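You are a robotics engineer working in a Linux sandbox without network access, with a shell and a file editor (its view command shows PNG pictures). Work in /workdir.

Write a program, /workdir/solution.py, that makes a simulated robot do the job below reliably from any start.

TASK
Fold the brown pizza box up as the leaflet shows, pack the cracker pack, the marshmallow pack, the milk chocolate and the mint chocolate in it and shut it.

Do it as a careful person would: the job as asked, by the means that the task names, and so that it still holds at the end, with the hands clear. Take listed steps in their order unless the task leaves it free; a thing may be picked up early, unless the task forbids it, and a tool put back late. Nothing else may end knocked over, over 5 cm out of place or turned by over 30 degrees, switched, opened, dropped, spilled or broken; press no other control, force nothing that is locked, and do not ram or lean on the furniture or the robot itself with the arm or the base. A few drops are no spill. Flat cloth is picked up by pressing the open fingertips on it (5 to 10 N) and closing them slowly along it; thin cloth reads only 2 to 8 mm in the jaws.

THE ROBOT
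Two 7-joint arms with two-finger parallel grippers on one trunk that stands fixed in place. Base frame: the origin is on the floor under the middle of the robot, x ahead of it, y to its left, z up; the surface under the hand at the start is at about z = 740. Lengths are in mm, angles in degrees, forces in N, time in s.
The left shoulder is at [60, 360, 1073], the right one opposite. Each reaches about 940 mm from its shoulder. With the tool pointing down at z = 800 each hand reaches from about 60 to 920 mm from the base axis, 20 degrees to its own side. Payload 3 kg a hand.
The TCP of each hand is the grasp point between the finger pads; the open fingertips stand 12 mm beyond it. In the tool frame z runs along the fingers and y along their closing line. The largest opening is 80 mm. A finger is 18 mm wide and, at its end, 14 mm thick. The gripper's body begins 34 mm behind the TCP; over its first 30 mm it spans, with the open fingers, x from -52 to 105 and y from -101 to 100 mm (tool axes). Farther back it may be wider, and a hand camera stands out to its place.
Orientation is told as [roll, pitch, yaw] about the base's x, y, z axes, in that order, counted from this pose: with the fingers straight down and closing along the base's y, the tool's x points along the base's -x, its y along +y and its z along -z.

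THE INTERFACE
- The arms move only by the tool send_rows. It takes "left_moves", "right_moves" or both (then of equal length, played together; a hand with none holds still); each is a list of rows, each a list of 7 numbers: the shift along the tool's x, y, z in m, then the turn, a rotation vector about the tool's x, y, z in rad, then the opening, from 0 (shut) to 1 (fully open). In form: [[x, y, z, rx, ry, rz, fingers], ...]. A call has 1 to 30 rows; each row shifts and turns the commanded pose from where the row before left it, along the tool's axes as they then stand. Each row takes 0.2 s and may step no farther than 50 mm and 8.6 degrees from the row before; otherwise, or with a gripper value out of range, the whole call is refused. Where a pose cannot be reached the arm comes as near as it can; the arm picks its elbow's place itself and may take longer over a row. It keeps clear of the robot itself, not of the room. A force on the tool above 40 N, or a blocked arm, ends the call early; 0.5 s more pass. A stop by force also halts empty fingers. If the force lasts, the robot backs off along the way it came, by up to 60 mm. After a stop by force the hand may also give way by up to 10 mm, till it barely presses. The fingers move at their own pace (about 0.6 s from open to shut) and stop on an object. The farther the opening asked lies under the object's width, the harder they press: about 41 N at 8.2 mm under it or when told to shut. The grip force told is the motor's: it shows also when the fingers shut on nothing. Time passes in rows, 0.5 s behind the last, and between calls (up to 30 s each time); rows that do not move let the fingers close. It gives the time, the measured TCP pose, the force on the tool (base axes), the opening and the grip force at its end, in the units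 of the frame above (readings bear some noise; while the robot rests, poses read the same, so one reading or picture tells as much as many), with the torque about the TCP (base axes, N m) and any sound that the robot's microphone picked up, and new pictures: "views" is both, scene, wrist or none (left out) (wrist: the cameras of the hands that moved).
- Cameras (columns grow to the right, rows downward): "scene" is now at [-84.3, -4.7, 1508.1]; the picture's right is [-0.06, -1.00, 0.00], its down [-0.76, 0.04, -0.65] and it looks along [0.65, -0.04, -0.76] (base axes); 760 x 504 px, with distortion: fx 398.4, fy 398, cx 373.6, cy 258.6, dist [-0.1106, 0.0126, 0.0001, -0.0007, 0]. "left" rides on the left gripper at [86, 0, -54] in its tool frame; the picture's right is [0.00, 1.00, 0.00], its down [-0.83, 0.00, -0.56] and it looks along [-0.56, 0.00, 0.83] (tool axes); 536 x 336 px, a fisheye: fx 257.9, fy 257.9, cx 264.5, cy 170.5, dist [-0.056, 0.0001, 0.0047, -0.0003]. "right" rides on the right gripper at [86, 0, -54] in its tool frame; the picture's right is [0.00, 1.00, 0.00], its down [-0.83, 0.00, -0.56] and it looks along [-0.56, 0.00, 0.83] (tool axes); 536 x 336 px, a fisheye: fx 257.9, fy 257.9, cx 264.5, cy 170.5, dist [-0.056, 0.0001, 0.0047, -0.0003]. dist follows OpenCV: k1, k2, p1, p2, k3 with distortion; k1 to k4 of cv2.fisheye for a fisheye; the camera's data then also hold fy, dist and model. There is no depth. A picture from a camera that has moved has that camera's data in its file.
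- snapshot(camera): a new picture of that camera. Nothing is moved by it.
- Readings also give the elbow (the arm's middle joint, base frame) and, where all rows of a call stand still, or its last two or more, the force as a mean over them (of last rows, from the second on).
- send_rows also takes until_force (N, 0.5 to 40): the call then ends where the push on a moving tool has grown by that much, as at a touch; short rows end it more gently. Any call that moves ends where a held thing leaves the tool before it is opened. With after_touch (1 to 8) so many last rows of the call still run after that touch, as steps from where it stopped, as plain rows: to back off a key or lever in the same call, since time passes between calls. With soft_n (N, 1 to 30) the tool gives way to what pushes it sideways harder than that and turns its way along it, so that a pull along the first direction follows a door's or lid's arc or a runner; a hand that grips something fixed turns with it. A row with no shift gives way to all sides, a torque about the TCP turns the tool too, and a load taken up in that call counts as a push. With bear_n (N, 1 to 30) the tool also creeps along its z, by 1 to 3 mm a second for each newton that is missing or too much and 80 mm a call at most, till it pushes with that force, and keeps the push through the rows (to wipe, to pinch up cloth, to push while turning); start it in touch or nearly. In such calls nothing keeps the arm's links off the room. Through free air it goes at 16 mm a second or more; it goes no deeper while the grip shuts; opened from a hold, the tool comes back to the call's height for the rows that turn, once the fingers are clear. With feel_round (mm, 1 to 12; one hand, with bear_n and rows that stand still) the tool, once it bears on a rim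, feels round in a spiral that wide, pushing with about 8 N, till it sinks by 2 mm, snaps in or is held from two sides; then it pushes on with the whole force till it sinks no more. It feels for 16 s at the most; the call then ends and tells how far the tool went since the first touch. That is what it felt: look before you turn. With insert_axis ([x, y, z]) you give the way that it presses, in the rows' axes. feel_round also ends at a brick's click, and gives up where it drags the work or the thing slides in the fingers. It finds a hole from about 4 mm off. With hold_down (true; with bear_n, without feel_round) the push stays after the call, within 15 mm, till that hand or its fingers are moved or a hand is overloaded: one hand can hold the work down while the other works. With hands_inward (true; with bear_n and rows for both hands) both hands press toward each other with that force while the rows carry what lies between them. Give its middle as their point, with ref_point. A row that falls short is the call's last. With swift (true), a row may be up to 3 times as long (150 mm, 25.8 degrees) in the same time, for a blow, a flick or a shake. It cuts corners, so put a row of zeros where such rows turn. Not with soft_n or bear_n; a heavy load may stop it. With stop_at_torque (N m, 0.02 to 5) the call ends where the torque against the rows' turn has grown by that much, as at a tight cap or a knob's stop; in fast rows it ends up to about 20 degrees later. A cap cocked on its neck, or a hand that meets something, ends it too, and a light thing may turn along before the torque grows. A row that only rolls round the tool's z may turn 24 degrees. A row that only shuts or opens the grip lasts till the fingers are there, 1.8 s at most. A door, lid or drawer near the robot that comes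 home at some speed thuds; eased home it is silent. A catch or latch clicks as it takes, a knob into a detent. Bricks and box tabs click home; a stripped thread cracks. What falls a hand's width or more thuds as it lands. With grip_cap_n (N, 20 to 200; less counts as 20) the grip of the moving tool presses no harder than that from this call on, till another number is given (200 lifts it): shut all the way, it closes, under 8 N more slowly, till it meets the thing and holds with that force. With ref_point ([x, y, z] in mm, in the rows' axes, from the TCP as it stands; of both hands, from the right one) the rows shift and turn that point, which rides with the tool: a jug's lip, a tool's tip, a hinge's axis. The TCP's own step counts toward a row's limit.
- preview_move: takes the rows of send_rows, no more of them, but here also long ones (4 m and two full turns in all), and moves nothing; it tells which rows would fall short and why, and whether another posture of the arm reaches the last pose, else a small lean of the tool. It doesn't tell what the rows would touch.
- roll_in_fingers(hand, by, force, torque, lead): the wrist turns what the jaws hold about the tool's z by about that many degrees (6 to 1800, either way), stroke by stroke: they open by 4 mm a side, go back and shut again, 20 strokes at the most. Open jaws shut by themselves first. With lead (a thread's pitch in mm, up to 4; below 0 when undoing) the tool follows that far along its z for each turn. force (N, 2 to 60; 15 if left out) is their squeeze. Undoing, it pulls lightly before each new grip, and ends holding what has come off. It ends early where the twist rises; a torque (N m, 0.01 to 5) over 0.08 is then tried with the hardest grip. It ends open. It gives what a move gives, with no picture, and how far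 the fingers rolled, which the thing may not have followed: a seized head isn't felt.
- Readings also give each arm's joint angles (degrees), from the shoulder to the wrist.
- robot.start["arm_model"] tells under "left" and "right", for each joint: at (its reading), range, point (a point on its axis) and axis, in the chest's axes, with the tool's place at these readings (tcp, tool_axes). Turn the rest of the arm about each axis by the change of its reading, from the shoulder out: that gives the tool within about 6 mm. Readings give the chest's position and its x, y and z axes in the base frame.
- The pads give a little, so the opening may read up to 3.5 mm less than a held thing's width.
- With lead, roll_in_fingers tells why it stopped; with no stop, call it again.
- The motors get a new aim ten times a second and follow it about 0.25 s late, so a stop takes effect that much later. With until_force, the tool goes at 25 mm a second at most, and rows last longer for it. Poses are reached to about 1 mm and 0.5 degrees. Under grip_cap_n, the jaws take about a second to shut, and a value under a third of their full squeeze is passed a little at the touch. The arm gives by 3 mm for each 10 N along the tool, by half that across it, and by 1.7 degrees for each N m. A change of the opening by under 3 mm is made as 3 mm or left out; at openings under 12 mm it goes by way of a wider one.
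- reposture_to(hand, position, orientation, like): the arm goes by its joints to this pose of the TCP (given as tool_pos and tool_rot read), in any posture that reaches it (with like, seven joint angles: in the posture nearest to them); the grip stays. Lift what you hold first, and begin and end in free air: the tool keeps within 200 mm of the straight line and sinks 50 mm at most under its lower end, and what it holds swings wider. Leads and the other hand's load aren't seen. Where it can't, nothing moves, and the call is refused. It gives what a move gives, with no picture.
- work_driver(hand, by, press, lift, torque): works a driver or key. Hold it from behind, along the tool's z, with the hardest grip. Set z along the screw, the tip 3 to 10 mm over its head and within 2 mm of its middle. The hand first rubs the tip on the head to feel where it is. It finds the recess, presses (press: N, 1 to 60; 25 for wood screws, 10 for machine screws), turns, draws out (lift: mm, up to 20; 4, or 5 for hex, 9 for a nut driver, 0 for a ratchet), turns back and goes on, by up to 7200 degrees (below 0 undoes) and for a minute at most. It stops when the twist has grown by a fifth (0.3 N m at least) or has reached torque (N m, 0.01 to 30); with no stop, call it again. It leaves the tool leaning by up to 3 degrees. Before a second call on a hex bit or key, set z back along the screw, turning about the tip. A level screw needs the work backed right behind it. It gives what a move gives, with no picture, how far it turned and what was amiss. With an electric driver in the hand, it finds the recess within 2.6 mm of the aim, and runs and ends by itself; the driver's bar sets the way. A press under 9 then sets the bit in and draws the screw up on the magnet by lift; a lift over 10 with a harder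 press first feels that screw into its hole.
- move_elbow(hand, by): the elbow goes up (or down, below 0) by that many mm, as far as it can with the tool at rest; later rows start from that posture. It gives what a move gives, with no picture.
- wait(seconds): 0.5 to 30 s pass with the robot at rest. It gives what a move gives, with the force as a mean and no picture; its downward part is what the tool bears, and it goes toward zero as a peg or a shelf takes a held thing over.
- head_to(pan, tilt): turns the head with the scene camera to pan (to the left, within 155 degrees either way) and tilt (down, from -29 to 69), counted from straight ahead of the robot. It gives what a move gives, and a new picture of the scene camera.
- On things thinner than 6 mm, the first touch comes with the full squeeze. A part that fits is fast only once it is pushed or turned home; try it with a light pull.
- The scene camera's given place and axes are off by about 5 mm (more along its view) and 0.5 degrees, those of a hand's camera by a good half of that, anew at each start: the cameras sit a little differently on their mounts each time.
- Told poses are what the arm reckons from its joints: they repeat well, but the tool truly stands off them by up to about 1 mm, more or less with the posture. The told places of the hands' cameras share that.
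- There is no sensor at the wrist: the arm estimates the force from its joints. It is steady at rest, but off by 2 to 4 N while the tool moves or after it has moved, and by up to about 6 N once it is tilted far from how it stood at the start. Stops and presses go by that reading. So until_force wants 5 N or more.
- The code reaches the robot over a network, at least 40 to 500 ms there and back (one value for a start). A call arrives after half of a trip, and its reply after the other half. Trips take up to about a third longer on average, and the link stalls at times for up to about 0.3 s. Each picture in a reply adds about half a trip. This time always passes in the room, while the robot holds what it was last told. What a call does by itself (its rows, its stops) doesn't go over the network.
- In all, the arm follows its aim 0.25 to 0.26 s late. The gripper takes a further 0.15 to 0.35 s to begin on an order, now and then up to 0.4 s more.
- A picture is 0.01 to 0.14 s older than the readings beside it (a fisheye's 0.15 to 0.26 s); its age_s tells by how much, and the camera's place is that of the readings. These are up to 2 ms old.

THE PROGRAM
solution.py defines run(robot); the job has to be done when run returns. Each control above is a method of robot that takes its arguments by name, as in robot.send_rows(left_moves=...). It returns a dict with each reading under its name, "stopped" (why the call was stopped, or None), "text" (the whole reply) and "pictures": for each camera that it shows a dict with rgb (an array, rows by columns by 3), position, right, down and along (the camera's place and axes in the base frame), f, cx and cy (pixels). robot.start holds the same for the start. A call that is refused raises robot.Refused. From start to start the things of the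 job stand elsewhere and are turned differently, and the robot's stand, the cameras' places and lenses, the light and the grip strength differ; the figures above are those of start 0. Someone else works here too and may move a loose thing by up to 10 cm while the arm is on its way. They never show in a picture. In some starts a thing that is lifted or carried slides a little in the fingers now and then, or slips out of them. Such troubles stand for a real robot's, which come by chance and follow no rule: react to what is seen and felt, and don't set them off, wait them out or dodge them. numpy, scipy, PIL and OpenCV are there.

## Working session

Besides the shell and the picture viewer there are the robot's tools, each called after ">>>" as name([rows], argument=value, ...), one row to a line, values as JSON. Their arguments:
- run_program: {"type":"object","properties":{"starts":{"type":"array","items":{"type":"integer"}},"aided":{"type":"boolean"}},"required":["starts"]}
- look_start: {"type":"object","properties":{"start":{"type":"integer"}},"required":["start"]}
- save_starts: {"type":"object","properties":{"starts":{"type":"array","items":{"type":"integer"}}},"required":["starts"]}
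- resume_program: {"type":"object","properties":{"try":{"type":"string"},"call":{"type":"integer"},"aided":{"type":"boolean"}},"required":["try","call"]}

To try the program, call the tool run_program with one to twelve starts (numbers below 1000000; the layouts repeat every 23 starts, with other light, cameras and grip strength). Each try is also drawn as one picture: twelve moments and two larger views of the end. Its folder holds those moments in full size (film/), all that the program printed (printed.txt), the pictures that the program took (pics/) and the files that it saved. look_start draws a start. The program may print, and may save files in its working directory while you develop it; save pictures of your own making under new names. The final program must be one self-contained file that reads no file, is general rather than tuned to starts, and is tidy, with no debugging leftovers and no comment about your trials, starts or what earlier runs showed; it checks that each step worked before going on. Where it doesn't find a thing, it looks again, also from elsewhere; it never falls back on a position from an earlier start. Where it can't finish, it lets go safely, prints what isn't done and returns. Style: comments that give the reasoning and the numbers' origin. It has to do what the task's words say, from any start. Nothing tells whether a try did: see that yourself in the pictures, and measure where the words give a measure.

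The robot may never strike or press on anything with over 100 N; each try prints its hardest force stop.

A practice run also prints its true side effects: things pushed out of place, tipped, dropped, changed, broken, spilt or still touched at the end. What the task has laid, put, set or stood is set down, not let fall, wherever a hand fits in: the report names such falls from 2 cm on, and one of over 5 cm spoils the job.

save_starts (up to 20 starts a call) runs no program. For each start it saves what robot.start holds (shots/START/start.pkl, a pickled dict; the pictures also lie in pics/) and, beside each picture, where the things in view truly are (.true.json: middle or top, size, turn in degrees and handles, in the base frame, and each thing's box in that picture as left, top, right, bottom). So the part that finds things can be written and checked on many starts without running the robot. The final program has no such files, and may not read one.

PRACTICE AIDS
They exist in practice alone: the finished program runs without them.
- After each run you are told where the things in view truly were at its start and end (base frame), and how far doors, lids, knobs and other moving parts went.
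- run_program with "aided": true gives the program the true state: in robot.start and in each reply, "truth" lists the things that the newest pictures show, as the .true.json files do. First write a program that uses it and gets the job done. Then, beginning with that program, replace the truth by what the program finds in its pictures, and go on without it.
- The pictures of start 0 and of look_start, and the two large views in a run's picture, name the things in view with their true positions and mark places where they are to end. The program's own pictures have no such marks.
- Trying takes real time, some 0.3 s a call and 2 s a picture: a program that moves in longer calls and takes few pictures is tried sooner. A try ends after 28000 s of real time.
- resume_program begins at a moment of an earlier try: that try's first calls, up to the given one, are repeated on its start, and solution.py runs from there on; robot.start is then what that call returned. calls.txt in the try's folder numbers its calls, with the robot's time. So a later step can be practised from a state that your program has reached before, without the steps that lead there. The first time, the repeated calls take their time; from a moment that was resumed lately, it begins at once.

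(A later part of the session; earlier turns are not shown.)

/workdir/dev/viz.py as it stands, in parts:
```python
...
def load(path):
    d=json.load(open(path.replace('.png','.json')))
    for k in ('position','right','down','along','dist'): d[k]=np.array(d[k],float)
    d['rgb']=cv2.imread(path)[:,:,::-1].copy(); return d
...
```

>>> run_program(starts=[17,0,4,6], aided=true)

```text
start 17: the program ran to its end; ended at 203 s after 130 calls; force stops 2, the hardest at 40 N; side effects: none; picture: runs/044_start17/film.png
truly, at the start (base frame, mm): brown pizza box middle [447.0, -141.0, 741.0], turned -92.0 degrees; cracker pack middle [753.0, 64.0, 751.0], turned 23.0 degrees; brown pizza box inside top [449.0, -141.0, 743.0], turned -92.0 degrees; marshmallow pack middle [484.0, 157.0, 752.0], turned -56.0 degrees; milk chocolate middle [607.0, 43.0, 748.0], turned -151.0 degrees; mint chocolate middle [442.0, 52.0, 748.0], turned -12.0 degrees; brown pizza box right side middle [443.0, -244.0, 741.0], turned to 0.0 degrees (shut 90.0, open 0.0); brown pizza box right back ear middle [550.0, -248.0, 741.0], turned to 0.0 degrees (shut 90.0, open 0.0); brown pizza box back wall middle [555.0, -145.0, 741.0], turned to -0.0 degrees (shut 90.0, open 0.0); brown pizza box right front ear middle [333.0, -239.0, 741.0], turned to -0.0 degrees (shut 90.0, open 0.0); brown pizza box front wall middle [339.0, -136.0, 741.0], turned to -0.0 degrees (shut 90.0, open 0.0); brown pizza box right lid wing middle [657.0, -243.0, 741.0], turned to 0.0 degrees (shut 90.0, open 0.0); brown pizza box wall top middle [311.0, -135.0, 741.0], turned to -0.0 degrees (shut 90.0, open 0.0); brown pizza box left side middle [451.0, -38.0, 741.0], turned to 0.0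 degrees (shut 90.0, open 0.0); brown pizza box lid middle [658.0, -150.0, 741.0], turned to 0.0 degrees (shut 90.0, open 0.0); brown pizza box inner wall middle [285.0, -134.0, 741.0], turned to -0.0 degrees (shut 90.0, open 0.0)
truly, at the end (base frame, mm): brown pizza box middle [500.0, -106.0, 741.0], turned -90.0 degrees; cracker pack middle [756.0, 117.0, 751.0], turned 22.0 degrees; brown pizza box inside top [501.0, -106.0, 743.0], turned -90.0 degrees; marshmallow pack middle [484.0, 157.0, 752.0], turned -56.0 degrees; milk chocolate middle [603.0, 86.0, 748.0], turned -151.0 degrees; mint chocolate middle [588.0, 173.0, 748.0], turned -13.0 degrees; brown pizza box left front ear middle [418.0, -51.0, 770.0], turned to 87.4 degrees (shut 90.0, open 0.0); brown pizza box right back ear middle [583.0, -163.0, 770.0], turned to 84.2 degrees (shut 90.0, open 0.0); brown pizza box left side middle [500.0, -23.0, 765.0], turned to 79.5 degrees (shut 90.0, open 0.0); brown pizza box front wall middle [391.0, -106.0, 742.0], turned to 0.2 degrees (shut 90.0, open 0.0); brown pizza box right side middle [499.0, -190.0, 765.0], turned to 79.3 degrees (shut 90.0, open 0.0); brown pizza box wall top middle [364.0, -105.0, 742.0], turned to 0.0 degrees (shut 90.0, open 0.0); brown pizza box back wall middle [608.0, -106.0, 741.0], turned to 0.0 degrees (shut 90.0, open 0.0); brown pizza box inner wall middle [337.0, -105.0, 742.0], turned to 0.0 degrees (shut 90.0, open 0.0); brown pizza box right front ear middle [389.0, -190.0, 765.0], turned to -1.0 degrees (shut 90.0, open 0.0); brown pizza box left back ear middle [608.0, -23.0, 765.0], turned to -0.9 degrees (shut 90.0, open 0.0)
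truly, parts that move: brown pizza box right side turns from 90 (shut) to 0 (open) degrees: 0 at the start, 0 to 138.6 on the way, 79.3 at the end; brown pizza box right back ear turns from 90 (shut) to 0 (open) degrees: 0 at the start, -6 to 148 on the way, 84.2 at the end; brown pizza box back wall turns from 90 (shut) to 0 (open) degrees: -0 at the start, -1.1 to 0.2 on the way, 0 at the end; brown pizza box right front ear turns from 90 (shut) to 0 (open) degrees: -0 at the start, -5.9 to -0 on the way, -1 at the end; brown pizza box front wall turns from 90 (shut) to 0 (open) degrees: -0 at the start, -0 to 0.2 on the way, 0.2 at the end; brown pizza box right lid wing turns from 90 (shut) to 0 (open) degrees: 0 at the start, 0 to 0 on the way, 0 at the end; brown pizza box wall top turns from 90 (shut) to 0 (open) degrees: -0 at the start, -0 to -0 on the way, 0 at the end; brown pizza box left side turns from 90 (shut) to 0 (open) degrees: 0 at the start, 0 to 138.9 on the way, 79.5 at the end
survey 17 t21; 72 ['feel_table'] stopped in row 7 (left hand): the force on the tool passed i
set_out 87 t124; 90 ['feel_table'] stopped in row 7 (right hand): the force on the tool passed 
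fold_sides 113 t169; 121 ['turn_ears']   (row 5: the arm would meet the other arm; short by 3.0 mm and 5.0 degrees)
122 ['turn_ears']   (row 2: the arm would meet the other arm; short by 5.0 mm and 6.0 degrees)
123 ['turn_ears']   (row 2: the arm would meet the other arm; short by 4.0 mm and 4.0 degrees)
124 ['turn_ears']   (row 1: the arm would meet the other arm; short by 5.0 mm and 7.0 degrees)
125 ['turn_ears']  (row 1: the arm would meet the other arm; short by 19.0 mm and 2.0 degrees)
126 ['turn_ears']  (row 1: the arm would meet the other arm; short by 16.0 mm and 2.0 degrees)
fold_ears 126 t198; Stopped: a pose is out of reach.  Not done: folding the ears, folding the front wall, folding the wings, folding the flap, packing, shutting the lid.
let_go 128 t201; 129 []  (row 1: the arm would meet the other arm; short by 26.0 mm and 0.0 degrees)
130 []  (row 1: the arm would meet the other arm; short by 27.0 mm and 0.0 degrees)
The hands could not be drawn back: a pose is out of reach.

start 0: the program ran to its end; ended at 199 s after 125 calls; force stops 0; side effects: none; picture: runs/044_start0/film.png
truly, at the start (base frame, mm): brown pizza box middle [485.0, -107.0, 741.0], turned -136.0 degrees; cracker pack middle [808.0, 79.0, 751.0], turned 35.0 degrees; brown pizza box inside top [486.0, -109.0, 743.0], turned -136.0 degrees; marshmallow pack middle [543.0, 141.0, 752.0], turned 55.0 degrees; milk chocolate middle [708.0, 164.0, 748.0], turned 4.0 degrees; mint chocolate middle [578.0, 51.0, 748.0], turned -13.0 degrees; brown pizza box lid middle [631.0, -260.0, 741.0], turned to 0.0 degrees (shut 90.0, open 0.0); brown pizza box right lid wing middle [566.0, -327.0, 741.0], turned to 0.0 degrees (shut 90.0, open 0.0); brown pizza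 box lid flap middle [699.0, -331.0, 741.0], turned to 0.0 degrees (shut 90.0, open 0.0); brown pizza box left lid wing middle [700.0, -198.0, 741.0], turned to 0.0 degrees (shut 90.0, open 0.0); brown pizza box back wall middle [560.0, -186.0, 741.0], turned to -0.0 degrees (shut 90.0, open 0.0); brown pizza box right back ear middle [485.0, -256.0, 741.0], turned to 0.0 degrees (shut 90.0, open 0.0); brown pizza box left back ear middle [634.0, -114.0, 741.0], turned to 0.0 degrees (shut 90.0, open 0.0); leaflet middle [912.0, -374.0, 873.0], turned -132.0 degrees; brown pizza box right side middle [410.0, -179.0, 741.0], turned to 0.0 degrees (shut 90.0, open 0.0); brown pizza box left side middle [559.0, -36.0, 741.0], turned to 0.0 degrees (shut 90.0, open 0.0)
truly, at the end (base frame, mm): brown pizza box middle [444.0, -84.0, 742.0], turned -88.0 degrees; cracker pack middle [811.0, 228.0, 751.0], turned 34.0 degrees; brown pizza box inside top [446.0, -84.0, 743.0], turned -88.0 degrees; marshmallow pack middle [603.0, 172.0, 752.0], turned 55.0 degrees; milk chocolate middle [708.0, 164.0, 748.0], turned 4.0 degrees; mint chocolate middle [689.0, 246.0, 748.0], turned -13.0 degrees; brown pizza box left front ear middle [360.0, -25.0, 775.0], turned to 87.5 degrees (shut 90.0, open 0.0); brown pizza box right back ear middle [532.0, -135.0, 768.0], turned to 78.6 degrees (shut 90.0, open 0.0); brown pizza box front wall middle [336.0, -87.0, 742.0], turned to 0.7 degrees (shut 90.0, open 0.0); brown pizza box right side middle [447.0, -165.0, 766.0], turned to 85.5 degrees (shut 90.0, open 0.0); brown pizza box left side middle [441.0, 5.0, 764.0], turned to 67.2 degrees (shut 90.0, open 0.0); brown pizza box wall top middle [309.0, -88.0, 742.0], turned to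 -0.0 degrees (shut 90.0, open 0.0); brown pizza box back wall middle [552.0, -80.0, 742.0], turned to -0.3 degrees (shut 90.0, open 0.0); brown pizza box inner wall middle [282.0, -89.0, 742.0], turned to -0.0 degrees (shut 90.0, open 0.0); brown pizza box right front ear middle [338.0, -174.0, 765.0], turned to -12.1 degrees (shut 90.0, open 0.0); brown pizza box left back ear middle [549.0, 8.0, 764.0], turned to 0.3 degrees (shut 90.0, open 0.0)
truly, parts that move: brown pizza box lid turns from 90 (shut) to 0 (open) degrees: 0 at the start, -0.2 to 0 on the way, -0 at the end; brown pizza box right lid wing turns from 90 (shut) to 0 (open) degrees: 0 at the start, 0 to 0.3 on the way, 0.3 at the end; brown pizza box lid flap turns from 90 (shut) to 0 (open) degrees: 0 at the start, 0 to 0 on the way, 0 at the end; brown pizza box left lid wing turns from 90 (shut) to 0 (open) degrees: 0 at the start, 0 to 0 on the way, 0 at the end; brown pizza box back wall turns from 90 (shut) to 0 (open) degrees: -0 at the start, -1 to 0.3 on the way, -0.3 at the end; brown pizza box right back ear turns from 90 (shut) to 0 (open) degrees: 0 at the start, -28.4 to 137.2 on the way, 78.6 at the end; brown pizza box left back ear turns from 90 (shut) to 0 (open) degrees: 0 at the start, 0 to 0.3 on the way, 0.3 at the end; brown pizza box right side turns from 90 (shut) to 0 (open) degrees: 0 at the start, 0 to 148.4 on the way, 85.5 at the end
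survey 17 t19; set_out 86 t125; fold_sides 110 t167; 120 ['turn_ears']  (row 1: the arm would meet the other arm; short by 19.0 mm and 0.0 degrees)
121 ['turn_ears']  (row 1: the arm would meet the other arm; short by 15.0 mm and 0.0 degrees)
fold_ears 121 t194; Stopped: a pose is out of reach.  Not done: folding the ears, folding the front wall, folding the wings, folding the flap, packing, shutting the lid.
let_go 123 t197; 124 []  (row 1: the arm would meet the other arm; short by 26.0 mm and 0.0 degrees)
125 []  (row 1: the arm would meet the other arm; short by 22.0 mm and 0.0 degrees)
The hands could not be drawn back: a pose is out of reach.

start 4: the program ran to its end; ended at 44 s after 26 calls; force stops 0; side effects: none; picture: runs/044_start4/film.png
truly, at the start (base frame, mm): brown pizza box middle [614.0, -22.0, 741.0], turned -149.0 degrees; cracker pack middle [879.0, 95.0, 751.0], turned 36.0 degrees; brown pizza box inside top [615.0, -23.0, 743.0], turned -149.0 degrees; marshmallow pack middle [831.0, 203.0, 752.0], turned -106.0 degrees; milk chocolate middle [864.0, -88.0, 748.0], turned 52.0 degrees; mint chocolate middle [667.0, 194.0, 748.0], turned -8.0 degrees; brown pizza box right back ear middle [580.0, -167.0, 741.0], turned to 0.0 degrees (shut 90.0, open 0.0); brown pizza box back wall middle [669.0, -115.0, 741.0], turned to -0.0 degrees (shut 90.0, open 0.0); brown pizza box right lid wing middle [643.0, -254.0, 741.0], turned to 0.0 degrees (shut 90.0, open 0.0); brown pizza box lid middle [721.0, -204.0, 741.0], turned to -0.0 degrees (shut 90.0, open 0.0); brown pizza box right side middle [525.0, -74.0, 741.0], turned to 0.0 degrees (shut 90.0, open 0.0); brown pizza box left front ear middle [646.0,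 125.0, 741.0], turned to -0.0 degrees (shut 90.0, open 0.0); brown pizza box inner wall middle [531.0, 118.0, 741.0], turned to 0.0 degrees (shut 90.0, open 0.0); brown pizza box left back ear middle [757.0, -62.0, 741.0], turned to 0.0 degrees (shut 90.0, open 0.0); brown pizza box wall top middle [545.0, 95.0, 741.0], turned to -0.0 degrees (shut 90.0, open 0.0); brown pizza box left lid wing middle [803.0, -159.0, 741.0], turned to 0.0 degrees (shut 90.0, open 0.0)
truly, at the end (base frame, mm): brown pizza box middle [614.0, -22.0, 741.0], turned -149.0 degrees; cracker pack middle [879.0, 95.0, 751.0], turned 36.0 degrees; brown pizza box inside top [615.0, -23.0, 743.0], turned -149.0 degrees; marshmallow pack middle [831.0, 203.0, 752.0], turned -106.0 degrees; milk chocolate middle [864.0, -88.0, 748.0], turned 52.0 degrees; mint chocolate middle [667.0, 194.0, 748.0], turned -8.0 degrees; brown pizza box left front ear middle [646.0, 125.0, 741.0], turned to -0.0 degrees (shut 90.0, open 0.0); brown pizza box left side middle [703.0, 31.0, 741.0], turned to -0.0 degrees (shut 90.0, open 0.0); brown pizza box front wall middle [559.0, 71.0, 741.0], turned to -0.0 degrees (shut 90.0, open 0.0); brown pizza box left back ear middle [757.0, -62.0, 741.0], turned to 0.0 degrees (shut 90.0, open 0.0); brown pizza box wall top middle [545.0, 95.0, 741.0], turned to -0.0 degrees (shut 90.0, open 0.0); brown pizza box inner wall middle [531.0, 118.0, 741.0], turned to 0.0 degrees (shut 90.0, open 0.0); brown pizza box back wall middle [669.0, -115.0, 741.0], turned to -0.0 degrees (shut 90.0, open 0.0); brown pizza box right lid wing middle [643.0, -254.0, 741.0], turned to 0.0 degrees (shut 90.0, open 0.0); brown pizza box left lid wing middle [803.0, -159.0, 741.0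], turned to 0.0 degrees (shut 90.0, open 0.0); brown pizza box right front ear middle [469.0, 20.0, 741.0], turned to -0.0 degrees (shut 90.0, open 0.0)
truly, parts that move: brown pizza box right back ear turns from 90 (shut) to 0 (open) degrees: 0 at the start, 0 to 0 on the way, 0 at the end; brown pizza box back wall turns from 90 (shut) to 0 (open) degrees: -0 at the start, -0 to -0 on the way, -0 at the end; brown pizza box right lid wing turns from 90 (shut) to 0 (open) degrees: 0 at the start, 0 to 0 on the way, 0 at the end; brown pizza box lid turns from 90 (shut) to 0 (open) degrees: -0 at the start, -0 to -0 on the way, -0 at the end; brown pizza box right side turns from 90 (shut) to 0 (open) degrees: 0 at the start, 0 to 0 on the way, 0 at the end; brown pizza box left front ear turns from 90 (shut) to 0 (open) degrees: -0 at the start, -0 to -0 on the way, -0 at the end; brown pizza box inner wall turns from 90 (shut) to 0 (open) degrees: 0 at the start, 0 to 0 on the way, 0 at the end; brown pizza box left back ear turns from 90 (shut) to 0 (open) degrees: 0 at the start, 0 to 0 on the way, 0 at the end
survey 17 t23; 21 reposture_to REFUSED it found no way there; nothing moved
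22 ['pick']  joint 7 at its end (1 is at the shoulder); short by 8.0 mm and 5.0 degrees)
23 ['pick']  oint 7 at its end (1 is at the shoulder); short by 11.0 mm and 7.0 degrees)
set_out 23 t40; Stopped: a pose is out of reach.  Not done: setting out the blank, folding the sides, folding the ears, folding the front wall, folding the wings, folding the flap, packing, shutting the lid.
25 ['let_go']  joint 7 at its end (1 is at the shoulder); short by 4.0 mm and 0.0 degrees)
26 ['let_go']  joint 7 at its end (1 is at the shoulder); short by 6.0 mm and 0.0 degrees)
let_go 26 t44; The hands could not be drawn back: a pose is out of reach.

start 6: the program ran to its end; ended at 260 s after 129 calls; force stops 1, the hardest at 40 N; side effects: none; picture: runs/044_start6/film.png
truly, at the start (base frame, mm): brown pizza box middle [432.0, -208.0, 741.0], turned -96.0 degrees; cracker pack middle [654.0, 169.0, 751.0], turned -7.0 degrees; brown pizza box inside top [434.0, -208.0, 743.0], turned -96.0 degrees; marshmallow pack middle [488.0, 40.0, 752.0], turned 106.0 degrees; milk chocolate middle [623.0, 72.0, 748.0], turned 53.0 degrees; mint chocolate middle [622.0, -9.0, 748.0], turned -4.0 degrees; brown pizza box back wall middle [540.0, -219.0, 741.0], turned to -0.0 degrees (shut 90.0, open 0.0); brown pizza box left back ear middle [550.0, -117.0, 741.0], turned to 0.0 degrees (shut 90.0, open 0.0); brown pizza box left side middle [443.0, -105.0, 741.0], turned to 0.0 degrees (shut 90.0, open 0.0); brown pizza box right back ear middle [528.0, -321.0, 741.0], turned to 0.0 degrees (shut 90.0, open 0.0); brown pizza box lid middle [642.0, -230.0, 741.0], turned to 0.0 degrees (shut 90.0, open 0.0); brown pizza box right side middle [421.0, -311.0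, 741.0], turned to 0.0 degrees (shut 90.0, open 0.0); brown pizza box left lid wing middle [655.0, -137.0, 741.0], turned to 0.0 degrees (shut 90.0, open 0.0); brown pizza box right lid wing middle [636.0, -323.0, 741.0], turned to 0.0 degrees (shut 90.0, open 0.0); brown pizza box front wall middle [324.0, -197.0, 741.0], turned to -0.0 degrees (shut 90.0, open 0.0); brown pizza box left front ear middle [333.0, -94.0, 741.0], turned to -0.0 degrees (shut 90.0, open 0.0)
truly, at the end (base frame, mm): brown pizza box middle [452.0, -35.0, 742.0], turned -90.0 degrees; cracker pack middle [654.0, 169.0, 751.0], turned -7.0 degrees; brown pizza box inside top [454.0, -35.0, 743.0], turned -90.0 degrees; marshmallow pack middle [588.0, 278.0, 752.0], turned 106.0 degrees; milk chocolate middle [530.0, 174.0, 748.0], turned 54.0 degrees; mint chocolate middle [764.0, 119.0, 748.0], turned -4.0 degrees; brown pizza box right side middle [452.0, -119.0, 765.0], turned to 79.9 degrees (shut 90.0, open 0.0); brown pizza box right front ear middle [342.0, -119.0, 765.0], turned to -0.8 degrees (shut 90.0, open 0.0); brown pizza box right back ear middle [535.0, -92.0, 770.0], turned to 85.1 degrees (shut 90.0, open 0.0); brown pizza box left side middle [452.0, 47.0, 765.0], turned to 81.0 degrees (shut 90.0, open 0.0); brown pizza box right lid wing middle [667.0, -128.0, 742.0], turned to 0.2 degrees (shut 90.0, open 0.0)
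truly, parts that move: brown pizza box back wall turns from 90 (shut) to 0 (open) degrees: -0 at the start, -1.1 to 0.2 on the way, -0.2 at the end; brown pizza box left back ear turns from 90 (shut) to 0 (open) degrees: 0 at the start, -7.8 to 0.2 on the way, -0.7 at the end; brown pizza box left side turns from 90 (shut) to 0 (open) degrees: 0 at the start, 0 to 139.8 on the way, 81 at the end; brown pizza box right back ear turns from 90 (shut) to 0 (open) degrees: 0 at the start, -5.7 to 148.2 on the way, 85.1 at the end; brown pizza box lid turns from 90 (shut) to 0 (open) degrees: 0 at the start, 0 to 0.2 on the way, 0.1 at the end; brown pizza box right side turns from 90 (shut) to 0 (open) degrees: 0 at the start, 0 to 138.4 on the way, 79.9 at the end; brown pizza box left lid wing turns from 90 (shut) to 0 (open) degrees: 0 at the start, 0 to 0.2 on the way, 0.2 at the end; brown pizza box right lid wing turns from 90 (shut) to 0 (open) degrees: 0 at the start, 0 to 0.2 on the way, 0.2 at the end
survey 17 t24; set_out 86 t164; 89 ['feel_table'] stopped in row 7 (left hand): the force on the tool passed i
fold_sides 112 t218; 122 ['turn_ears']  (row 1: the arm would meet the other arm; short by 19.0 mm and 0.0 degrees)
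123 ['turn_ears']   (row 1: the arm would meet the other arm; short by 6.0 mm and 0.0 degrees)
fold_ears 123 t248; Stopped: a pose is out of reach.  Not done: folding the ears, folding the front wall, folding the wings, folding the flap, packing, shutting the lid.
let_go 125 t252;
```

```bash
cd /workdir; cut -c1-250 runs/044_start17/log.txt
```

```text
  >> survey
    >> find_blank
1 t1 L1 | [604, 198, 1070] F[0, 0, 0] o80.1 | [470, -248, 1045] F[0, 0, 0] o80.1 
2 t4 reposture_to left | [471, 400, 1040] F[0, 1, 1] o80.1 | [470, -248, 1045] F[0, -1, -1] o80.1 [-5, -21, 0, 146, 0, 55, -5] 
3 t4 R1 | [471, 400, 1040] F[0, 1, 1] o80.1 | [470, -248, 1045] F[0, -1, -1] o80.1 
4 t6 reposture_to right | [471, 400, 1040] F[0, 4, 2] o80.1 | [470, -400, 1040] F[0, 0, 0] o80.1 [-5, -21, -1, 146, 0, 55, -6] 
5 t7 head_to  | [471, 400, 1040] F[0, 4, 2] o80.1 | [470, -400, 1040] F[0, 0, 0] o80.1 
6 snapshot scene
    >> calibrate
7 t9 L1 | [470, 400, 1040] F[0, 2, 1] o80.1 | [470, -400, 1040] F[0, 0, 0] o80.1 
8 t12 reposture_to left | [410, 30, 930] F[0, 2, 1] o80.1 | [470, -400, 1040] F[0, 0, 0] o80.1 [-41, 14, 84, 140, -22, 41, 29] 
9 t13 R1 | [410, 31, 930] F[0, 2, 1] o80.1 | [470, -400, 1040] F[0, 0, 0] o80.1 
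10 t14 reposture_to right | [410, 31, 930] F[0, 2, 1] o80.1 | [410, -308, 930] F[0, 0, 1] o80.1 [0, -20, 10, 163, 6, 36, -26] 
11 t16 wait  | [410, 31, 930] F[0, 2, 1] o80.1 | [410, -309, 930] F[0, 1, 0] o80.1 
12 snapshot left
13 snapshot right
14 t20 L16R16 | [550, 32, 930] F[0, 1, 1] o80.1 | [550, -310, 930] F[0, 0, 0] o80.1 
15 t21 wait  | [550, 32, 930] F[0, 1, 1] o80.1 | [550, -310, 930] F[0, 0, 0] o80.1 
16 snapshot left
17 snapshot right
    >> find_packs
       cracker pack [755, 65, 22] err [-2.4, 0.3, 0.8] z 751.0
       marshmallow pack [487, 157, 124] err [1.7, 2.4, 0.3] z 752.0
       milk chocolate [612, 44, 30] err [-5.3, 1.6, -0.7] z 748.0
       mint chocolate [445, 53, 169] err [2.5, 1.3, -0.7] z 748.0
17 t21 [] box [447, -141, -92] err [0.0, -0.3, 0.3] share 0 true {} est {}
  >> set_out
    >> clear_packs
      >> shift milk chocolate
        >> pick milk chocolate
18 t28 R1 | [-177, 95, 190] F[-1, 0, 1] o80.1 | [164, 110, 190] F[0, 0, 0] o80.1 
19 t32 reposture_to right | [-177, 95, 190] F[-2, 1, 0] o80.1 | [258, 33, 300] F[0, -1, 0] o80.1 [-6, -22, 0, 146, 0, 55, -6] 
20 t33 L1 | [-177, 95, 190] F[-2, 1, 0] o80.1 | [258, 33, 300] F[0, 0, 0] o80.1 
21 t37 reposture_to left | [-192, 158, 172] F[-2, 0, 1] o80.1 | [258, 33, 300] F[0, -1, 0] o80.1 [42, 26, -13, 107, 8, 47, 54] 
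22 t39 L4 | [-192, 157, 102] F[-1, -1, 0] o48.0 | [258, 33, 300] F[-1, -1, 0] o80.1 
          >> see_packs left
23 snapshot left
       cracker pack [755, 65, 22] err [-2.4, 0.3, 0.8] z 751.0
       marshmallow pack [484, 156, 124] err [0.6, -0.6, 0.3] z 752.0
       milk chocolate [607, 44, 29] err [-0.5, -1.0, 0.2] z 748.0
       mint chocolate [445, 53, 169] err [2.5, 1.3, -0.7] z 748.0
24 t40 L4 | [-191, 152, 50] F[-1, 0, 0] o48.0 | [258, 33, 300] F[0, 0, 0] o80.1 
25 t42 L7 | [-191, 152, 17] F[-2, 1, 0] o48.0 | [258, 33, 300] F[0, 0, 0] o80.1 
26 t44 L1 | [-191, 152, 17] F[-2, 0, 0] o29.3 | [258, 33, 300] F[0, 0, 0] o80.1 
27 t46 L1 | [-191, 152, 23] F[-1, -1, 0] o29.3 | [258, 33, 300] F[0, 0, 0] o80.1 
28 t47 L2 | [-233, 147, 23] F[-1, -1, 0] o29.3 | [258, 33, 300] F[0, 0, 0] o80.1 
29 t48 L1 | [-233, 147, 18] F[-1, 1, 1] o29.3 | [258, 33, 300] F[0, 0, 0] o80.1 
        >> release left
30 t50 L3 | [-233, 147, 18] F[-1, 1, 1] o37.4 | [258, 33, 300] F[0, -1, 0] o80.1 
31 t51 L4 | [-233, 147, 62] F[-2, 0, 1] o37.4 | [258, 33, 300] F[0, 0, 0] o80.1 
32 t52 L1 | [-232, 147, 102] F[-2, 0, 2] o79.9 | [258, 33, 300] F[0, 0, 0] o80.1 
        >> see_packs left
33 snapshot left
       cracker pack [755, 65, 22] err [-2.4, 0.3, 0.8] z 751.0
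       marshmallow pack [484, 157, 124] err [0.1, -0.1, 0.3] z 752.0
       milk chocolate [605, 87, 30] err [-2.0, 0.0, -0.7] z 748.0
       mint chocolate [445, 53, 169] err [2.5, 1.3, -0.7] z 748.0
      >> shift cracker pack
        >> pick cracker pack
34 t56 L2 | [-233, 147, 160] F[-1, 0, 0] o79.9 | [258, 33, 300] F[0, 0, -1] o80.1 
35 t58 reposture_to left | [-218, 300, 175] F[-1, 1, 1] o79.9 | [258, 33, 300] F[0, -1, 0] o80.1 [24, 48, -2, 70, 2, 63, 45] 
36 t59 L4 | [-217, 300, 104] F[-2, -1, 0] o72.8 | [258, 33, 300] F[0, -1, 0] o80.1 
          >> see_packs left
37 snapshot left
       cracker pack [753, 65, 22] err [-0.9, -1.2, 0.8] z 751.0
       marshmallow pack [484, 157, 124] err [0.1, -0.1, 0.3] z 752.0
       milk chocolate [605, 87, 30] err [-2.0, 0.0, -0.7] z 748.0
       mint chocolate [445, 53, 169] err [2.5, 1.3, -0.7] z 748.0
38 t61 L4 | [-218, 297, 51] F[-1, 1, 3] o72.8 | [258, 33, 300] F[0, -1, -1] o80.1 
39 t63 L7 | [-218, 297, 19] F[-2, 1, 1] o72.8 | [258, 33, 300] F[0, -1, -1] o80.1 
40 t64 L1 | [-218, 297, 19] F[-2, 0, 1] o54.1 | [258, 33, 300] F[0, -1, -1] o80.1 
41 t66 L1 | [-218, 297, 24] F[-2, -1, 0] o54.1 | [258, 33, 300] F[0, -1, -1] o80.1 
42 t68 L3 | [-270, 298, 25] F[-2, 0, 1] o54.1 | [258, 33, 300] F[0, -1, -1] o80.1 
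43 t68 L1 | [-271, 297, 19] F[-2, 1, 0] o54.1 | [258, 33, 300] F[0, -1, -1] o80.1 
        >> release left
44 t70 L3 | [-271, 298, 19] F[-1, 0, 1] o62.0 | [258, 33, 300] F[0, -1, 0] o80.1 
45 t71 L4 | [-271, 297, 64] F[-2, 1, 1] o62.0 | [258, 33, 300] F[1, -1, 0] o80.1 
46 t73 L1 | [-271, 298, 104] F[-2, 1, 0] o80.1 | [258, 33, 300] F[2, -1, -1] o80.1 
        >> see_packs left
47 snapshot left
       cracker pack [757, 118, 22] err [-0.9, -0.4, -0.2] z 751.0
       marshmallow pack [484, 157, 124] err [0.1, -0.1, 0.3] z 752.0
       milk chocolate [605, 87, 30] err [-2.0, 0.0, -0.7] z 748.0
       mint chocolate [445, 53, 169] err [2.5, 1.3, -0.7] z 748.0
      >> shift mint chocolate
        >> pick mint chocolate
48 t75 L2 | [-271, 298, 160] F[0, -2, 0] o80.1 | [258, 33, 300] F[1, -1, -1] o80.1 
49 t78 reposture_to left | [-194, -11, 173] F[-1, 0, 1] o80.1 | [258, 33, 300] F[2, -1, 0] o80.1 [22, 5, 17, 139, -3, 36, 30] 
50 t79 L4 | [-194, -11, 102] F[-1, 0, 1] o48.0 | [257, 33, 300] F[1, -1, 0] o80.1 
          >> see_packs left
51 snapshot left
       cracker pack [757, 118, 22] err [-0.9, -0.4, -0.2] z 751.0
       marshmallow pack [484, 158, 124] err [-0.9, 0.1, 0.3] z 752.0
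       milk chocolate [605, 87, 30] err [-2.0, 0.0, -0.7] z 748.0
       mint chocolate [442, 52, 167] err [0.1, -0.2, 0.6] z 748.0
52 t80 L4 | [-192, -13, 49] F[0, 0, 0] o48.0 | [258, 33, 300] F[2, -1, 0] o80.1 
53 t82 L7 | [-192, -13, 16] F[-1, -1, 2] o48.0 | [258, 33, 300] F[2, -1, 0] o80.1 
54 t84 L1 | [-192, -13, 16] F[-1, 0, 2] o29.3 | [258, 33, 300] F[2, -1, 0] o80.1 
55 t87 L4 | [-193, -13, 48] F[-2, 0, 0] o29.3 | [258, 33, 300] F[2, 0, 0] o80.1 
56 t89 L8 | [-319, 128, 47] F[-2, 0, 2] o29.3 | [258, 33, 300] F[1, -1, 0] o80.1 
57 t91 L6 | [-320, 129, 17] F[-1, 0, 0] o29.3 | [258, 33, 300] F[1, -1, 0] o80.1 
        >> release left
58 t92 L3 | [-319, 129, 17] F[-1, 1, 0] o37.4 | [258, 33, 300] F[1, -1, 0] o80.1 
59 t93 L4 | [-320, 128, 61] F[-1, 0, 0] o37.4 | [258, 33, 300] F[1, 0, -1] o80.1 
60 t95 L1 | [-320, 129, 102] F[-1, 1, 0] o79.9 | [258, 33, 300] F[2, 0, -1] o80.1 
        >> see_packs left
61 snapshot left
       cracker pack [757, 118, 22] err [-0.9, -0.4, -0.2] z 751.0
       marshmallow pack [484, 158, 124] err [-0.9, 0.1, 0.3] z 752.0
       milk chocolate [606, 86, 25] err [-2.4, 1.6, 4.5] z 748.0
       mint chocolate [588, 174, 167] err [-0.2, 0.5, -0.4] z 748.0
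    >> look
62 t96 L1R1 | [-320, 129, 120] F[-1, 0, 1] o79.9 | [258, 33, 300] F[2, 0, 0] o80.1 
63 t97 L6R6 | [-130, 40, 232] F[0, 2, 2] o79.9 | [130, 40, 233] F[2, -1, 0] o80.1 
64 t98 L1 | [-130, 40, 232] F[-1, 2, 1] o79.9 | [129, 40, 233] F[1, -1, 0] o80.1 
65 t100 reposture_to left | [-130, 40, 232] F[-2, 0, 0] o79.9 | [129, 40, 233] F[1, -1, 0] o80.1 [-22, 25, 66, 119, -28, 54, -32] 
66 t101 R1 | [-130, 40, 232] F[-2, 0, 0] o79.9 | [129, 40, 233] F[1, -1, 0] o80.1 
67 t104 reposture_to right | [-130, 40, 232] F[-2, 1, 1] o79.9 | [130, 40, 232] F[1, 0, 0] o80.1 [7, -12, 5, 148, 2, 44, -77] 
68 snapshot left
69 snapshot right
      >> locate
69 t104 ['set_out'] box [447, -141, -92] err [-0.1, -0.1, 0.3] share 0.88 true {} est {}
    >> carry
70 t106 L5R5 | [-141, 24, 72] F[-1, 0, 2] o0.0 | [142, 25, 72] F[1, -1, 0] o0.0 
      >> feel_table
71 t107 L2R2 | [-142, 25, 20] F[-2, 0, 2] o0.0 | [142, 25, 20] F[1, -1, 0] o0.0 
72 t109 L7R7 | [-142, 25, 13] F[-1, 0, 2] o9.9 | [142, 25, 13] F[1, -1, 0] o0.0 stopped in row 7 (left hand): the force on the tool passed its limit at 40 N (the readings are from after the stop); the commanded pose is now the measured one
73 t111 L4R4 | [-142, 25, 13] F[-3, -2, 10] o0.0 | [142, 25, 12] F[2, -5, 10] o0.0 
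74 t112 L2R2 | [-142, 25, 13] F[0, 0, 2] o0.0 | [142, 25, 13] F[1, -1, 0] o0.0 
75 t113 L6R6 | [-135, 25, 13] F[-9, -1, 2] o0.0 | [135, 25, 13] F[10, -1, 2] o0.0 
76 t114 L3R3 | [-135, 25, 17] F[-7, -1, 0] o0.0 | [135, 26, 18] F[7, 0, 0] o0.0 
77 t116 L5R5 | [-173, 70, 18] F[-7, -1, 0] o0.0 | [96, 80, 18] F[7, -1, -1] o0.0 
78 t117 L3R3 | [-135, 26, 13] F[-8, 0, 1] o0.0 | [135, 26, 14] F[8, 0, 0] o0.0 
79 t118 L3R3 | [-141, 25, 14] F[-1, 0, 2] o0.0 | [141, 25, 14] F[1, -1, 0] o0.0 
    >> look
80 t120 L3R3 | [-142, 25, 119] F[-1, 0, 1] o0.0 | [141, 25, 120] F[-1, -1, -1] o0.0 
81 t121 L3R3 | [-130, 40, 232] F[-2, -1, 0] o0.0 | [130, 40, 233] F[0, 1, -1] o0.0 
82 t122 L1 | [-130, 40, 232] F[-1, 0, 0] o0.0 | [130, 40, 232] F[0, 1, 0] o0.0 
83 t123 reposture_to left | [-130, 40, 232] F[0, 0, 0] o0.0 | [130, 40, 232] F[0, 1, 0] o0.0 [-22, 25, 62, 116, -27, 55, -37] 
84 t124 R1 | [-130, 40, 232] F[0, 0, 0] o0.0 | [130, 40, 232] F[0, 2, 0] o0.0 
85 t124 reposture_to right | [-130, 40, 232] F[0, 0, 0] o0.0 | [130, 39, 232] F[0, 0, -1] o0.0 [2, -1, 12, 136, 0, 45, -76] 
86 snapshot left
87 snapshot right
      >> locate
87 t124 ['set_out'] box [498, -106, -90] err [0.0, 0.1, 0.0] share 0.91 true {} est {}
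  >> fold_sides
    >> raise_rims
88 t126 L5R5 | [-138, 25, 73] F[-1, 0, 1] o0.0 | [139, 25, 73] F[2, -2, -1] o0.0 
      >> feel_table
89 t128 L2R2 | [-139, 25, 20] F[-1, -1, 1] o0.0 | [138, 26, 21] F[0, 0, 0] o0.0 
90 t129 L7R7 | [-138, 26, 13] F[-1, -1, 1] o0.0 | [138, 26, 14] F[0, 0, -1] o0.0 stopped in row 7 (right hand): the force on the tool passed its limit at 40 N (the readings are from after the stop); the commanded pose is now the measured one
91 t131 L4R4 | [-139, 25, 13] F[-4, -3, 8] o0.4 | [139, 25, 13] F[1, -3, 7] o0.2 
92 t132 L3R3 | [-138, 25, 13] F[-1, 0, 2] o0.0 | [138, 25, 13] F[0, -1, 0] o0.0 
93 t134 L7R7 | [-134, 25, 13] F[-6, -1, 1] o0.0 | [135, 25, 13] F[6, -1, 1] o0.0 
94 t135 L2R2 | [-134, 25, 13] F[-9, -1, 2] o0.0 | [135, 25, 13] F[8, -1, 2] o0.0 
95 t136 L5R5 | [-134, 26, 20] F[-8, -1, 1] o0.0 | [135, 25, 20] F[8, 0, -1] o0.0 
96 t138 L7R7 | [-134, 27, 19] F[-19, -1, 2] o0.0 | [135, 25, 19] F[18, 0, 0] o0.0 
97 t140 L3R3 | [-134, 27, 19] F[-24, -1, 3] o0.0 | [134, 25, 20] F[22, 0, 0] o0.0 
98 t145 L21R21 | [-114, 27, 53] F[-16, -2, 15] o0.0 | [115, 25, 53] F[15, -3, 12] o0.0 
99 t146 L6R6 | [-134, 25, 29] F[-1, 0, 0] o0.0 | [135, 26, 28] F[1, 0, -1] o0.0 
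100 t147 L2R2 | [-141, 25, 29] F[-1, 1, 1] o0.0 | [141, 24, 28] F[0, 0, 0] o0.0 
101 t148 L2R2 | [-139, 25, 19] F[-2, 1, 2] o0.0 | [139, 25, 18] F[1, 0, -1] o0.0 
102 t155 L30R30 | [-64, 26, 40] F[-6, 0, 4] o0.0 | [64, 26, 39] F[4, 0, 2] o0.0 
103 t156 L1R1 | [-63, 26, 39] F[-8, 0, 6] o0.0 | [62, 26, 38] F[6, -2, 4] o0.0 
104 t161 wait  | [-62, 26, 38] F[-6, 0, 5] o0.0 | [62, 26, 37] F[5, -1, 2] o0.0 
105 t164 L12R12 | [-118, 25, 102] F[-1, -1, 1] o0.0 | [118, 25, 102] F[0, -1, -1] o0.0 
    >> look
106 t165 L1R1 | [-118, 26, 120] F[-1, -1, 2] o0.0 | [118, 26, 120] F[0, -1, -1] o0.0 
107 t166 L3R3 | [-130, 40, 232] F[-1, 1, 0] o0.0 | [130, 40, 232] F[1, 0, -1] o0.0 
108 t167 L1 | [-130, 40, 232] F[-1, 0, 1] o0.0 | [130, 40, 232] F[1, 0, 0] o0.0 
109 t168 reposture_to left | [-130, 40, 232] F[-1, -1, 0] o0.0 | [130, 40, 232] F[1, 0, 0] o0.0 [-22, 24, 61, 116, -26, 54, -37] 
110 t168 R1 | [-130, 40, 232] F[-2, -1, -1] o0.0 | [130, 40, 232] F[1, 0, 0] o0.0 
111 t169 reposture_to right | [-130, 40, 232] F[-2, -1, 0] o0.0 | [130, 40, 232] F[1, 0, 0] o0.0 [-4, -1, 19, 136, 1, 45, -76] 
112 snapshot left
113 snapshot right
      >> locate
113 t169 ['fold_sides'] box [500, -106, -90] err [-0.1, 0.0, 0.0] share 0.81 true {'right side': 81, 'left side': 81} est {'left side': 81, 'right side': 81}
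  >> fold_ears
    >> turn_ears {'left': -1, 'right': 1}
114 t172 L5R5 | [-135, -75, 102] F[0, 0, 1] o34.1 | [135, 75, 102] F[0, -1, -1] o34.1 
115 t174 L12R12 | [-79, -124, 93] F[-1, 0, 0] o34.1 | [79, 123, 93] F[1, 0, 0] o34.1 
116 t176 L5R5 | [-80, -124, 44] F[-1, -1, 1] o34.1 | [79, 123, 44] F[1, 0, -1] o34.1 
117 t178 L2R2 | [-80, -123, 44] F[-1, 0, 1] o2.4 | [79, 123, 43] F[-1, -1, -1] o2.4 
118 t182 L20 | [-57, -45, 44] F[0, 0, 4] o2.4 | [80, 122, 43] F[-2, -1, -1] o2.4 
119 t187 R20 | [-56, -45, 44] F[1, 2, 3] o2.4 | [56, 45, 44] F[-3, -3, 0] o2.4 
120 t191 wait  | [-56, -45, 44] F[1, 2, 3] o2.4 | [57, 44, 44] F[-3, -3, 0] o2.4 
121 t192 L6R6 | [-40, -64, 44] F[1, 3, 4] o2.4 | [39, 67, 44] F[-2, -6, 2] o2.4  left hand out of reach, approached as far as the arm can: row 5 (row 5: the arm would meet the other arm; short by 3.0 mm and 5.0 degrees)
122 t193 L2R2 | [-39, -67, 44] F[2, 3, 2] o2.4 | [39, 67, 44] F[-2, -6, 1] o2.4  left hand out of reach, approached as far as the arm can: row 2 (row 2: the arm would meet the other arm; short by 5.0 mm and 6.0 degrees)
123 t196 L2R2 | [-40, -70, 43] F[-1, 0, 2] o25.5 | [39, 67, 44] F[1, -2, -1] o25.5  left hand out of reach, approached as far as the arm can: row 2 (row 2: the arm would meet the other arm; short by 4.0 mm and 4.0 degrees)
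124 t196 L1R1 | [-40, -70, 43] F[-1, 0, 2] o25.5 | [39, 67, 44] F[1, -2, -1] o25.5  left hand out of reach, approached as far as the arm can: row 1 (row 1: the arm would meet the other arm; short by 5.0 mm and 7.0 degrees)
125 t197 L2R2 | [-40, -70, 50] F[-2, 0, 0] o25.5 | [41, 67, 70] F[0, -1, -1] o25.5  left hand out of reach, approached as far as the arm can: row 1 (row 1: the arm would meet the other arm; short by 19.0 mm and 2.0 degrees)
126 t198 L2R2 | [-39, -71, 58] F[-2, -1, 1] o25.5 | [40, 67, 70] F[0, -1, -1] o25.5  left hand out of reach, approached as far as the arm can: row 1 (row 1: the arm would meet the other arm; short by 16.0 mm and 2.0 degrees)
   !! turn_ears Trouble('a pose is out of reach')
   !! fold_ears Trouble('a pose is out of reach')
  >> let_go
127 t200 L3R3 | [-39, -71, 58] F[-2, 0, 1] o39.6 | [40, 68, 70] F[0, -1, -1] o39.6 
128 t201 L5R5 | [-40, -71, 106] F[-2, 1, 0] o39.6 | [40, 68, 120] F[1, 0, -1] o39.6 
129 t202 L2 | [-40, -71, 106] F[-2, 1, 1] o39.6 | [40, 67, 120] F[1, 0, -1] o39.6  left hand out of reach, approached as far as the arm can: row 1 (row 1: the arm would meet the other arm; short by 26.0 mm and 0.0 degrees)
130 t203 L2 | [-40, -71, 106] F[-2, 1, 1] o39.6 | [40, 67, 120] F[1, 0, -1] o39.6  left hand out of reach, approached as far as the arm can: row 1 (row 1: the arm would meet the other arm; short by 27.0 mm and 0.0 degrees)
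```

```bash
cd /workdir; cut -c1-290 runs/044_start4/log.txt | tail -22; python3 - <<'E'
import pickle
st=pickle.load(open('shots/4/start.pkl','rb'))
for k,v in st['arm_model']['left'].items(): print(k,v)
for k,v in st['arm_model']['right'].items(): print(k,v)
E
sed -n 28,50p runs/023_start17/joints.txt
```

```text
       milk chocolate [870, -86, 53] err [-5.4, 3.4, -1.1] z 748.0
       mint chocolate [669, 196, 172] err [1.4, 2.1, -0.2] z 748.0
17 t23 [] box [615, -21, -149] err [1.1, 0.4, 0.4] share 0 true {} est {}
  >> set_out
    >> clear_packs
      >> shift marshmallow pack
        >> pick marshmallow pack
18 t30 R1 | [-72, -111, 190] F[0, 1, 0] o80.0 | [100, 182, 190] F[1, 0, 1] o80.0 
19 t34 reposture_to right | [-72, -110, 190] F[0, 1, 1] o80.0 | [317, 252, 300] F[-1, -1, 0] o80.0 [-7, -22, 2, 146, 0, 56, -6] 
20 t35 L1 | [-72, -111, 190] F[0, 1, 1] o80.0 | [317, 252, 300] F[-1, -1, 0] o80.0 
21 reposture_to REFUSED it found no way there; nothing moved
22 t39 L19 | [-233, -91, 178] F[1, 2, -1] o75.0 | [317, 252, 300] F[0, -2, 1] o80.0  left hand out of reach, approached as far as the arm can: row 14 (row 14: joint 7 at its end (1 is at the shoulder); short by 8.0 mm and 5.0 degrees)
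23 t40 L6 | [-234, -92, 179] F[0, 1, 0] o75.0 | [317, 252, 300] F[0, 0, 0] o80.0  left hand out of reach, approached as far as the arm can: row 1 (row 1: joint 7 at its end (1 is at the shoulder); short by 11.0 mm and 7.0 degrees)
   !! pick Trouble('a pose is out of reach')
   !! shift Trouble('a pose is out of reach')
   !! clear_packs Trouble('a pose is out of reach')
   !! set_out Trouble('a pose is out of reach')
  >> let_go
24 t42 L3R3 | [-234, -92, 179] F[1, 1, 0] o80.0 | [317, 252, 300] F[0, -1, 0] o80.0 
25 t43 L5R5 | [-231, -89, 195] F[1, 1, 0] o80.0 | [317, 252, 300] F[0, -1, 0] o80.0  left hand out of reach, approached as far as the arm can: row 2 (row 2: joint 7 at its end (1 is at the shoulder); short by 4.0 mm and 0.0 degrees)
26 t44 L4R4 | [-230, -88, 205] F[0, 2, 0] o80.0 | [317, 252, 300] F[0, -1, 0] o80.0  left hand out of reach, approached as far as the arm can: row 2 (row 2: joint 7 at its end (1 is at the shoulder); short by 6.0 mm and 0.0 degrees)
   !! let_go Trouble('a pose is out of reach')
at [4.26, 0.58, 2.02, 124.95, -0.04, 54.42, 6.35]
range [[-164.0, 164.0], [-99.0, 99.0], [-164.0, 164.0], [6.0, 174.0], [-164.0, 164.0], [-33.0, 179.0], [-209.0, 119.0]]
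point [[60.0, 360.0, 0.0], [60.0, 360.0, 0.0], [63.2, 359.8, 316.0], [145.2, 350.7, 315.1], [503.5, 311.3, 159.1], [503.5, 311.3, 159.1], [591.0, 301.6, 52.2]]
axis [[0.0, 0.0, -1.0], [0.0742, 0.9972, 0.0], [-0.0102, 0.0008, -0.9999], [0.1094, 0.994, -0.0004], [-0.8088, 0.0892, 0.5812], [0.1098, 0.994, 0.0003], [-0.0009, -0.0002, 1.0]]
slides [False, False, False, False, False, False, False]
tcp [591.1, 301.6, -47.8]
tool_axes [[-1.0, -0.0009, -0.0009], [-0.0009, 1.0, 0.0002], [0.0009, 0.0002, -1.0]]
at [15.39, 9.26, 4.67, 109.71, -0.85, 61.04, 20.44]
range [[-164.0, 164.0], [-99.0, 99.0], [-164.0, 164.0], [6.0, 174.0], [-164.0, 164.0], [-33.0, 179.0], [-209.0, 119.0]]
point [[60.0, -360.0, 0.0], [60.0, -360.0, 0.0], [109.0, -346.5, 311.9], [185.5, -318.5, 298.7], [538.3, -188.5, 185.1], [538.3, -188.5, 185.1], [620.8, -157.7, 78.1]]
axis [[0.0, 0.0, 1.0], [-0.2654, 0.9641, 0.0], [0.1551, 0.0427, 0.987], [-0.3421, 0.9396, 0.0131], [0.8202, 0.3053, -0.4837], [-0.3488, 0.9372, 0.0001], [0.0005, 0.0003, -1.0]]
slides [False, False, False, False, False, False, False]
tcp [620.8, -157.7, -21.9]
tool_axes [[-1.0, 0.0004, -0.0005], [0.0004, 1.0, 0.0003], [0.0005, 0.0003, -1.0]]
54 [368, -26, 832] [-17, 40, 64, 134, -59, 43, -89] [616, -181, 833] [3, 28, 14, 119, -12, 34, 26]
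56 [367, -26, 783] [-11, 46, 56, 132, -66, 40, -84] [616, -181, 784] [5, 34, 12, 118, -14, 29, 27]
58 [368, -26, 783] [-11, 46, 56, 132, -66, 40, -84] [616, -181, 784] [5, 34, 12, 118, -14, 29, 28]
62 [447, -49, 784] [9, 38, 35, 121, -40, 32, 42] [615, -180, 783] [5, 34, 12, 118, -14, 29, 28]
66 [445, -48, 784] [9, 38, 35, 121, -40, 32, 42] [537, -159, 784] [-21, 35, 39, 129, -47, 30, -93]
70 [446, -48, 784] [9, 38, 35, 121, -40, 32, 42] [538, -159, 784] [-21, 36, 39, 129, -47, 30, -93]
72 [419, -66, 784] [5, 42, 42, 121, -49, 36, 4] [566, -140, 784] [-16, 38, 36, 123, -42, 33, -49]
74 [419, -66, 784] [5, 42, 42, 121, -49, 36, 4] [566, -140, 784] [-16, 38, 36, 123, -42, 33, -49]
75 [418, -66, 791] [4, 41, 43, 122, -48, 36, 4] [566, -140, 810] [-21, 36, 42, 124, -42, 36, -48]
76 [417, 22, 843] [-17, 28, 56, 136, -43, 35, -16] [567, -228, 842] [-32, 27, 45, 131, -35, 35, -51]
78 [531, 22, 837] [-12, 39, 49, 118, -44, 43, -26] [452, -229, 837] [-40, 12, 54, 152, -27, 22, -52]
81 [614, -24, 832] [8, 45, 31, 96, -30, 48, 52] [369, -183, 833] [-61, 17, 80, 160, -47, 24, -118]
83 [615, -24, 783] [10, 50, 28, 94, -32, 44, 53] [369, -183, 784] [-34, 23, 50, 156, -64, 20, -104]
84 [615, -24, 783] [10, 50, 28, 94, -32, 44, 53] [369, -182, 784] [-34, 23, 50, 156, -64, 20, -104]
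89 [537, -46, 784] [-5, 55, 50, 105, -57, 49, -74] [369, -182, 784] [-34, 23, 50, 156, -64, 19, -104]
93 [536, -47, 784] [-5, 56, 50, 105, -56, 49, -74] [447, -160, 784] [-5, 22, 26, 146, -34, 16, 20]
97 [536, -47, 784] [-5, 56, 50, 105, -57, 49, -74] [447, -160, 784] [-4, 22, 25, 146, -34, 16, 20]
99 [565, -65, 784] [2, 55, 44, 97, -49, 49, -32] [419, -141, 784] [-12, 23, 35, 148, -45, 19, -16]
100 [565, -65, 783] [2, 55, 44, 97, -49, 49, -32] [418, -142, 784] [-13, 23, 35, 148, -45, 19, -16]
102 [565, -65, 837] [-1, 50, 48, 99, -46, 53, -33] [418, -141, 838] [-26, 13, 52, 151, -26, 23, -30]
103 [567, 22, 843] [-12, 42, 48, 112, -43, 46, -29] [418, -229, 842] [-46, 4, 63, 159, -10, 19, -63]
105 [340, 48, 872] [-39, 15, 82, 151, -30, 30, -20] [418, -229, 842] [-45, 4, 63, 159, -11, 20, -62]
108 [340, 47, 873] [-39, 15, 82, 151, -30, 31, -20] [708, -108, 767] [-26, 66, 48, 96, -16, 30, -78]
```

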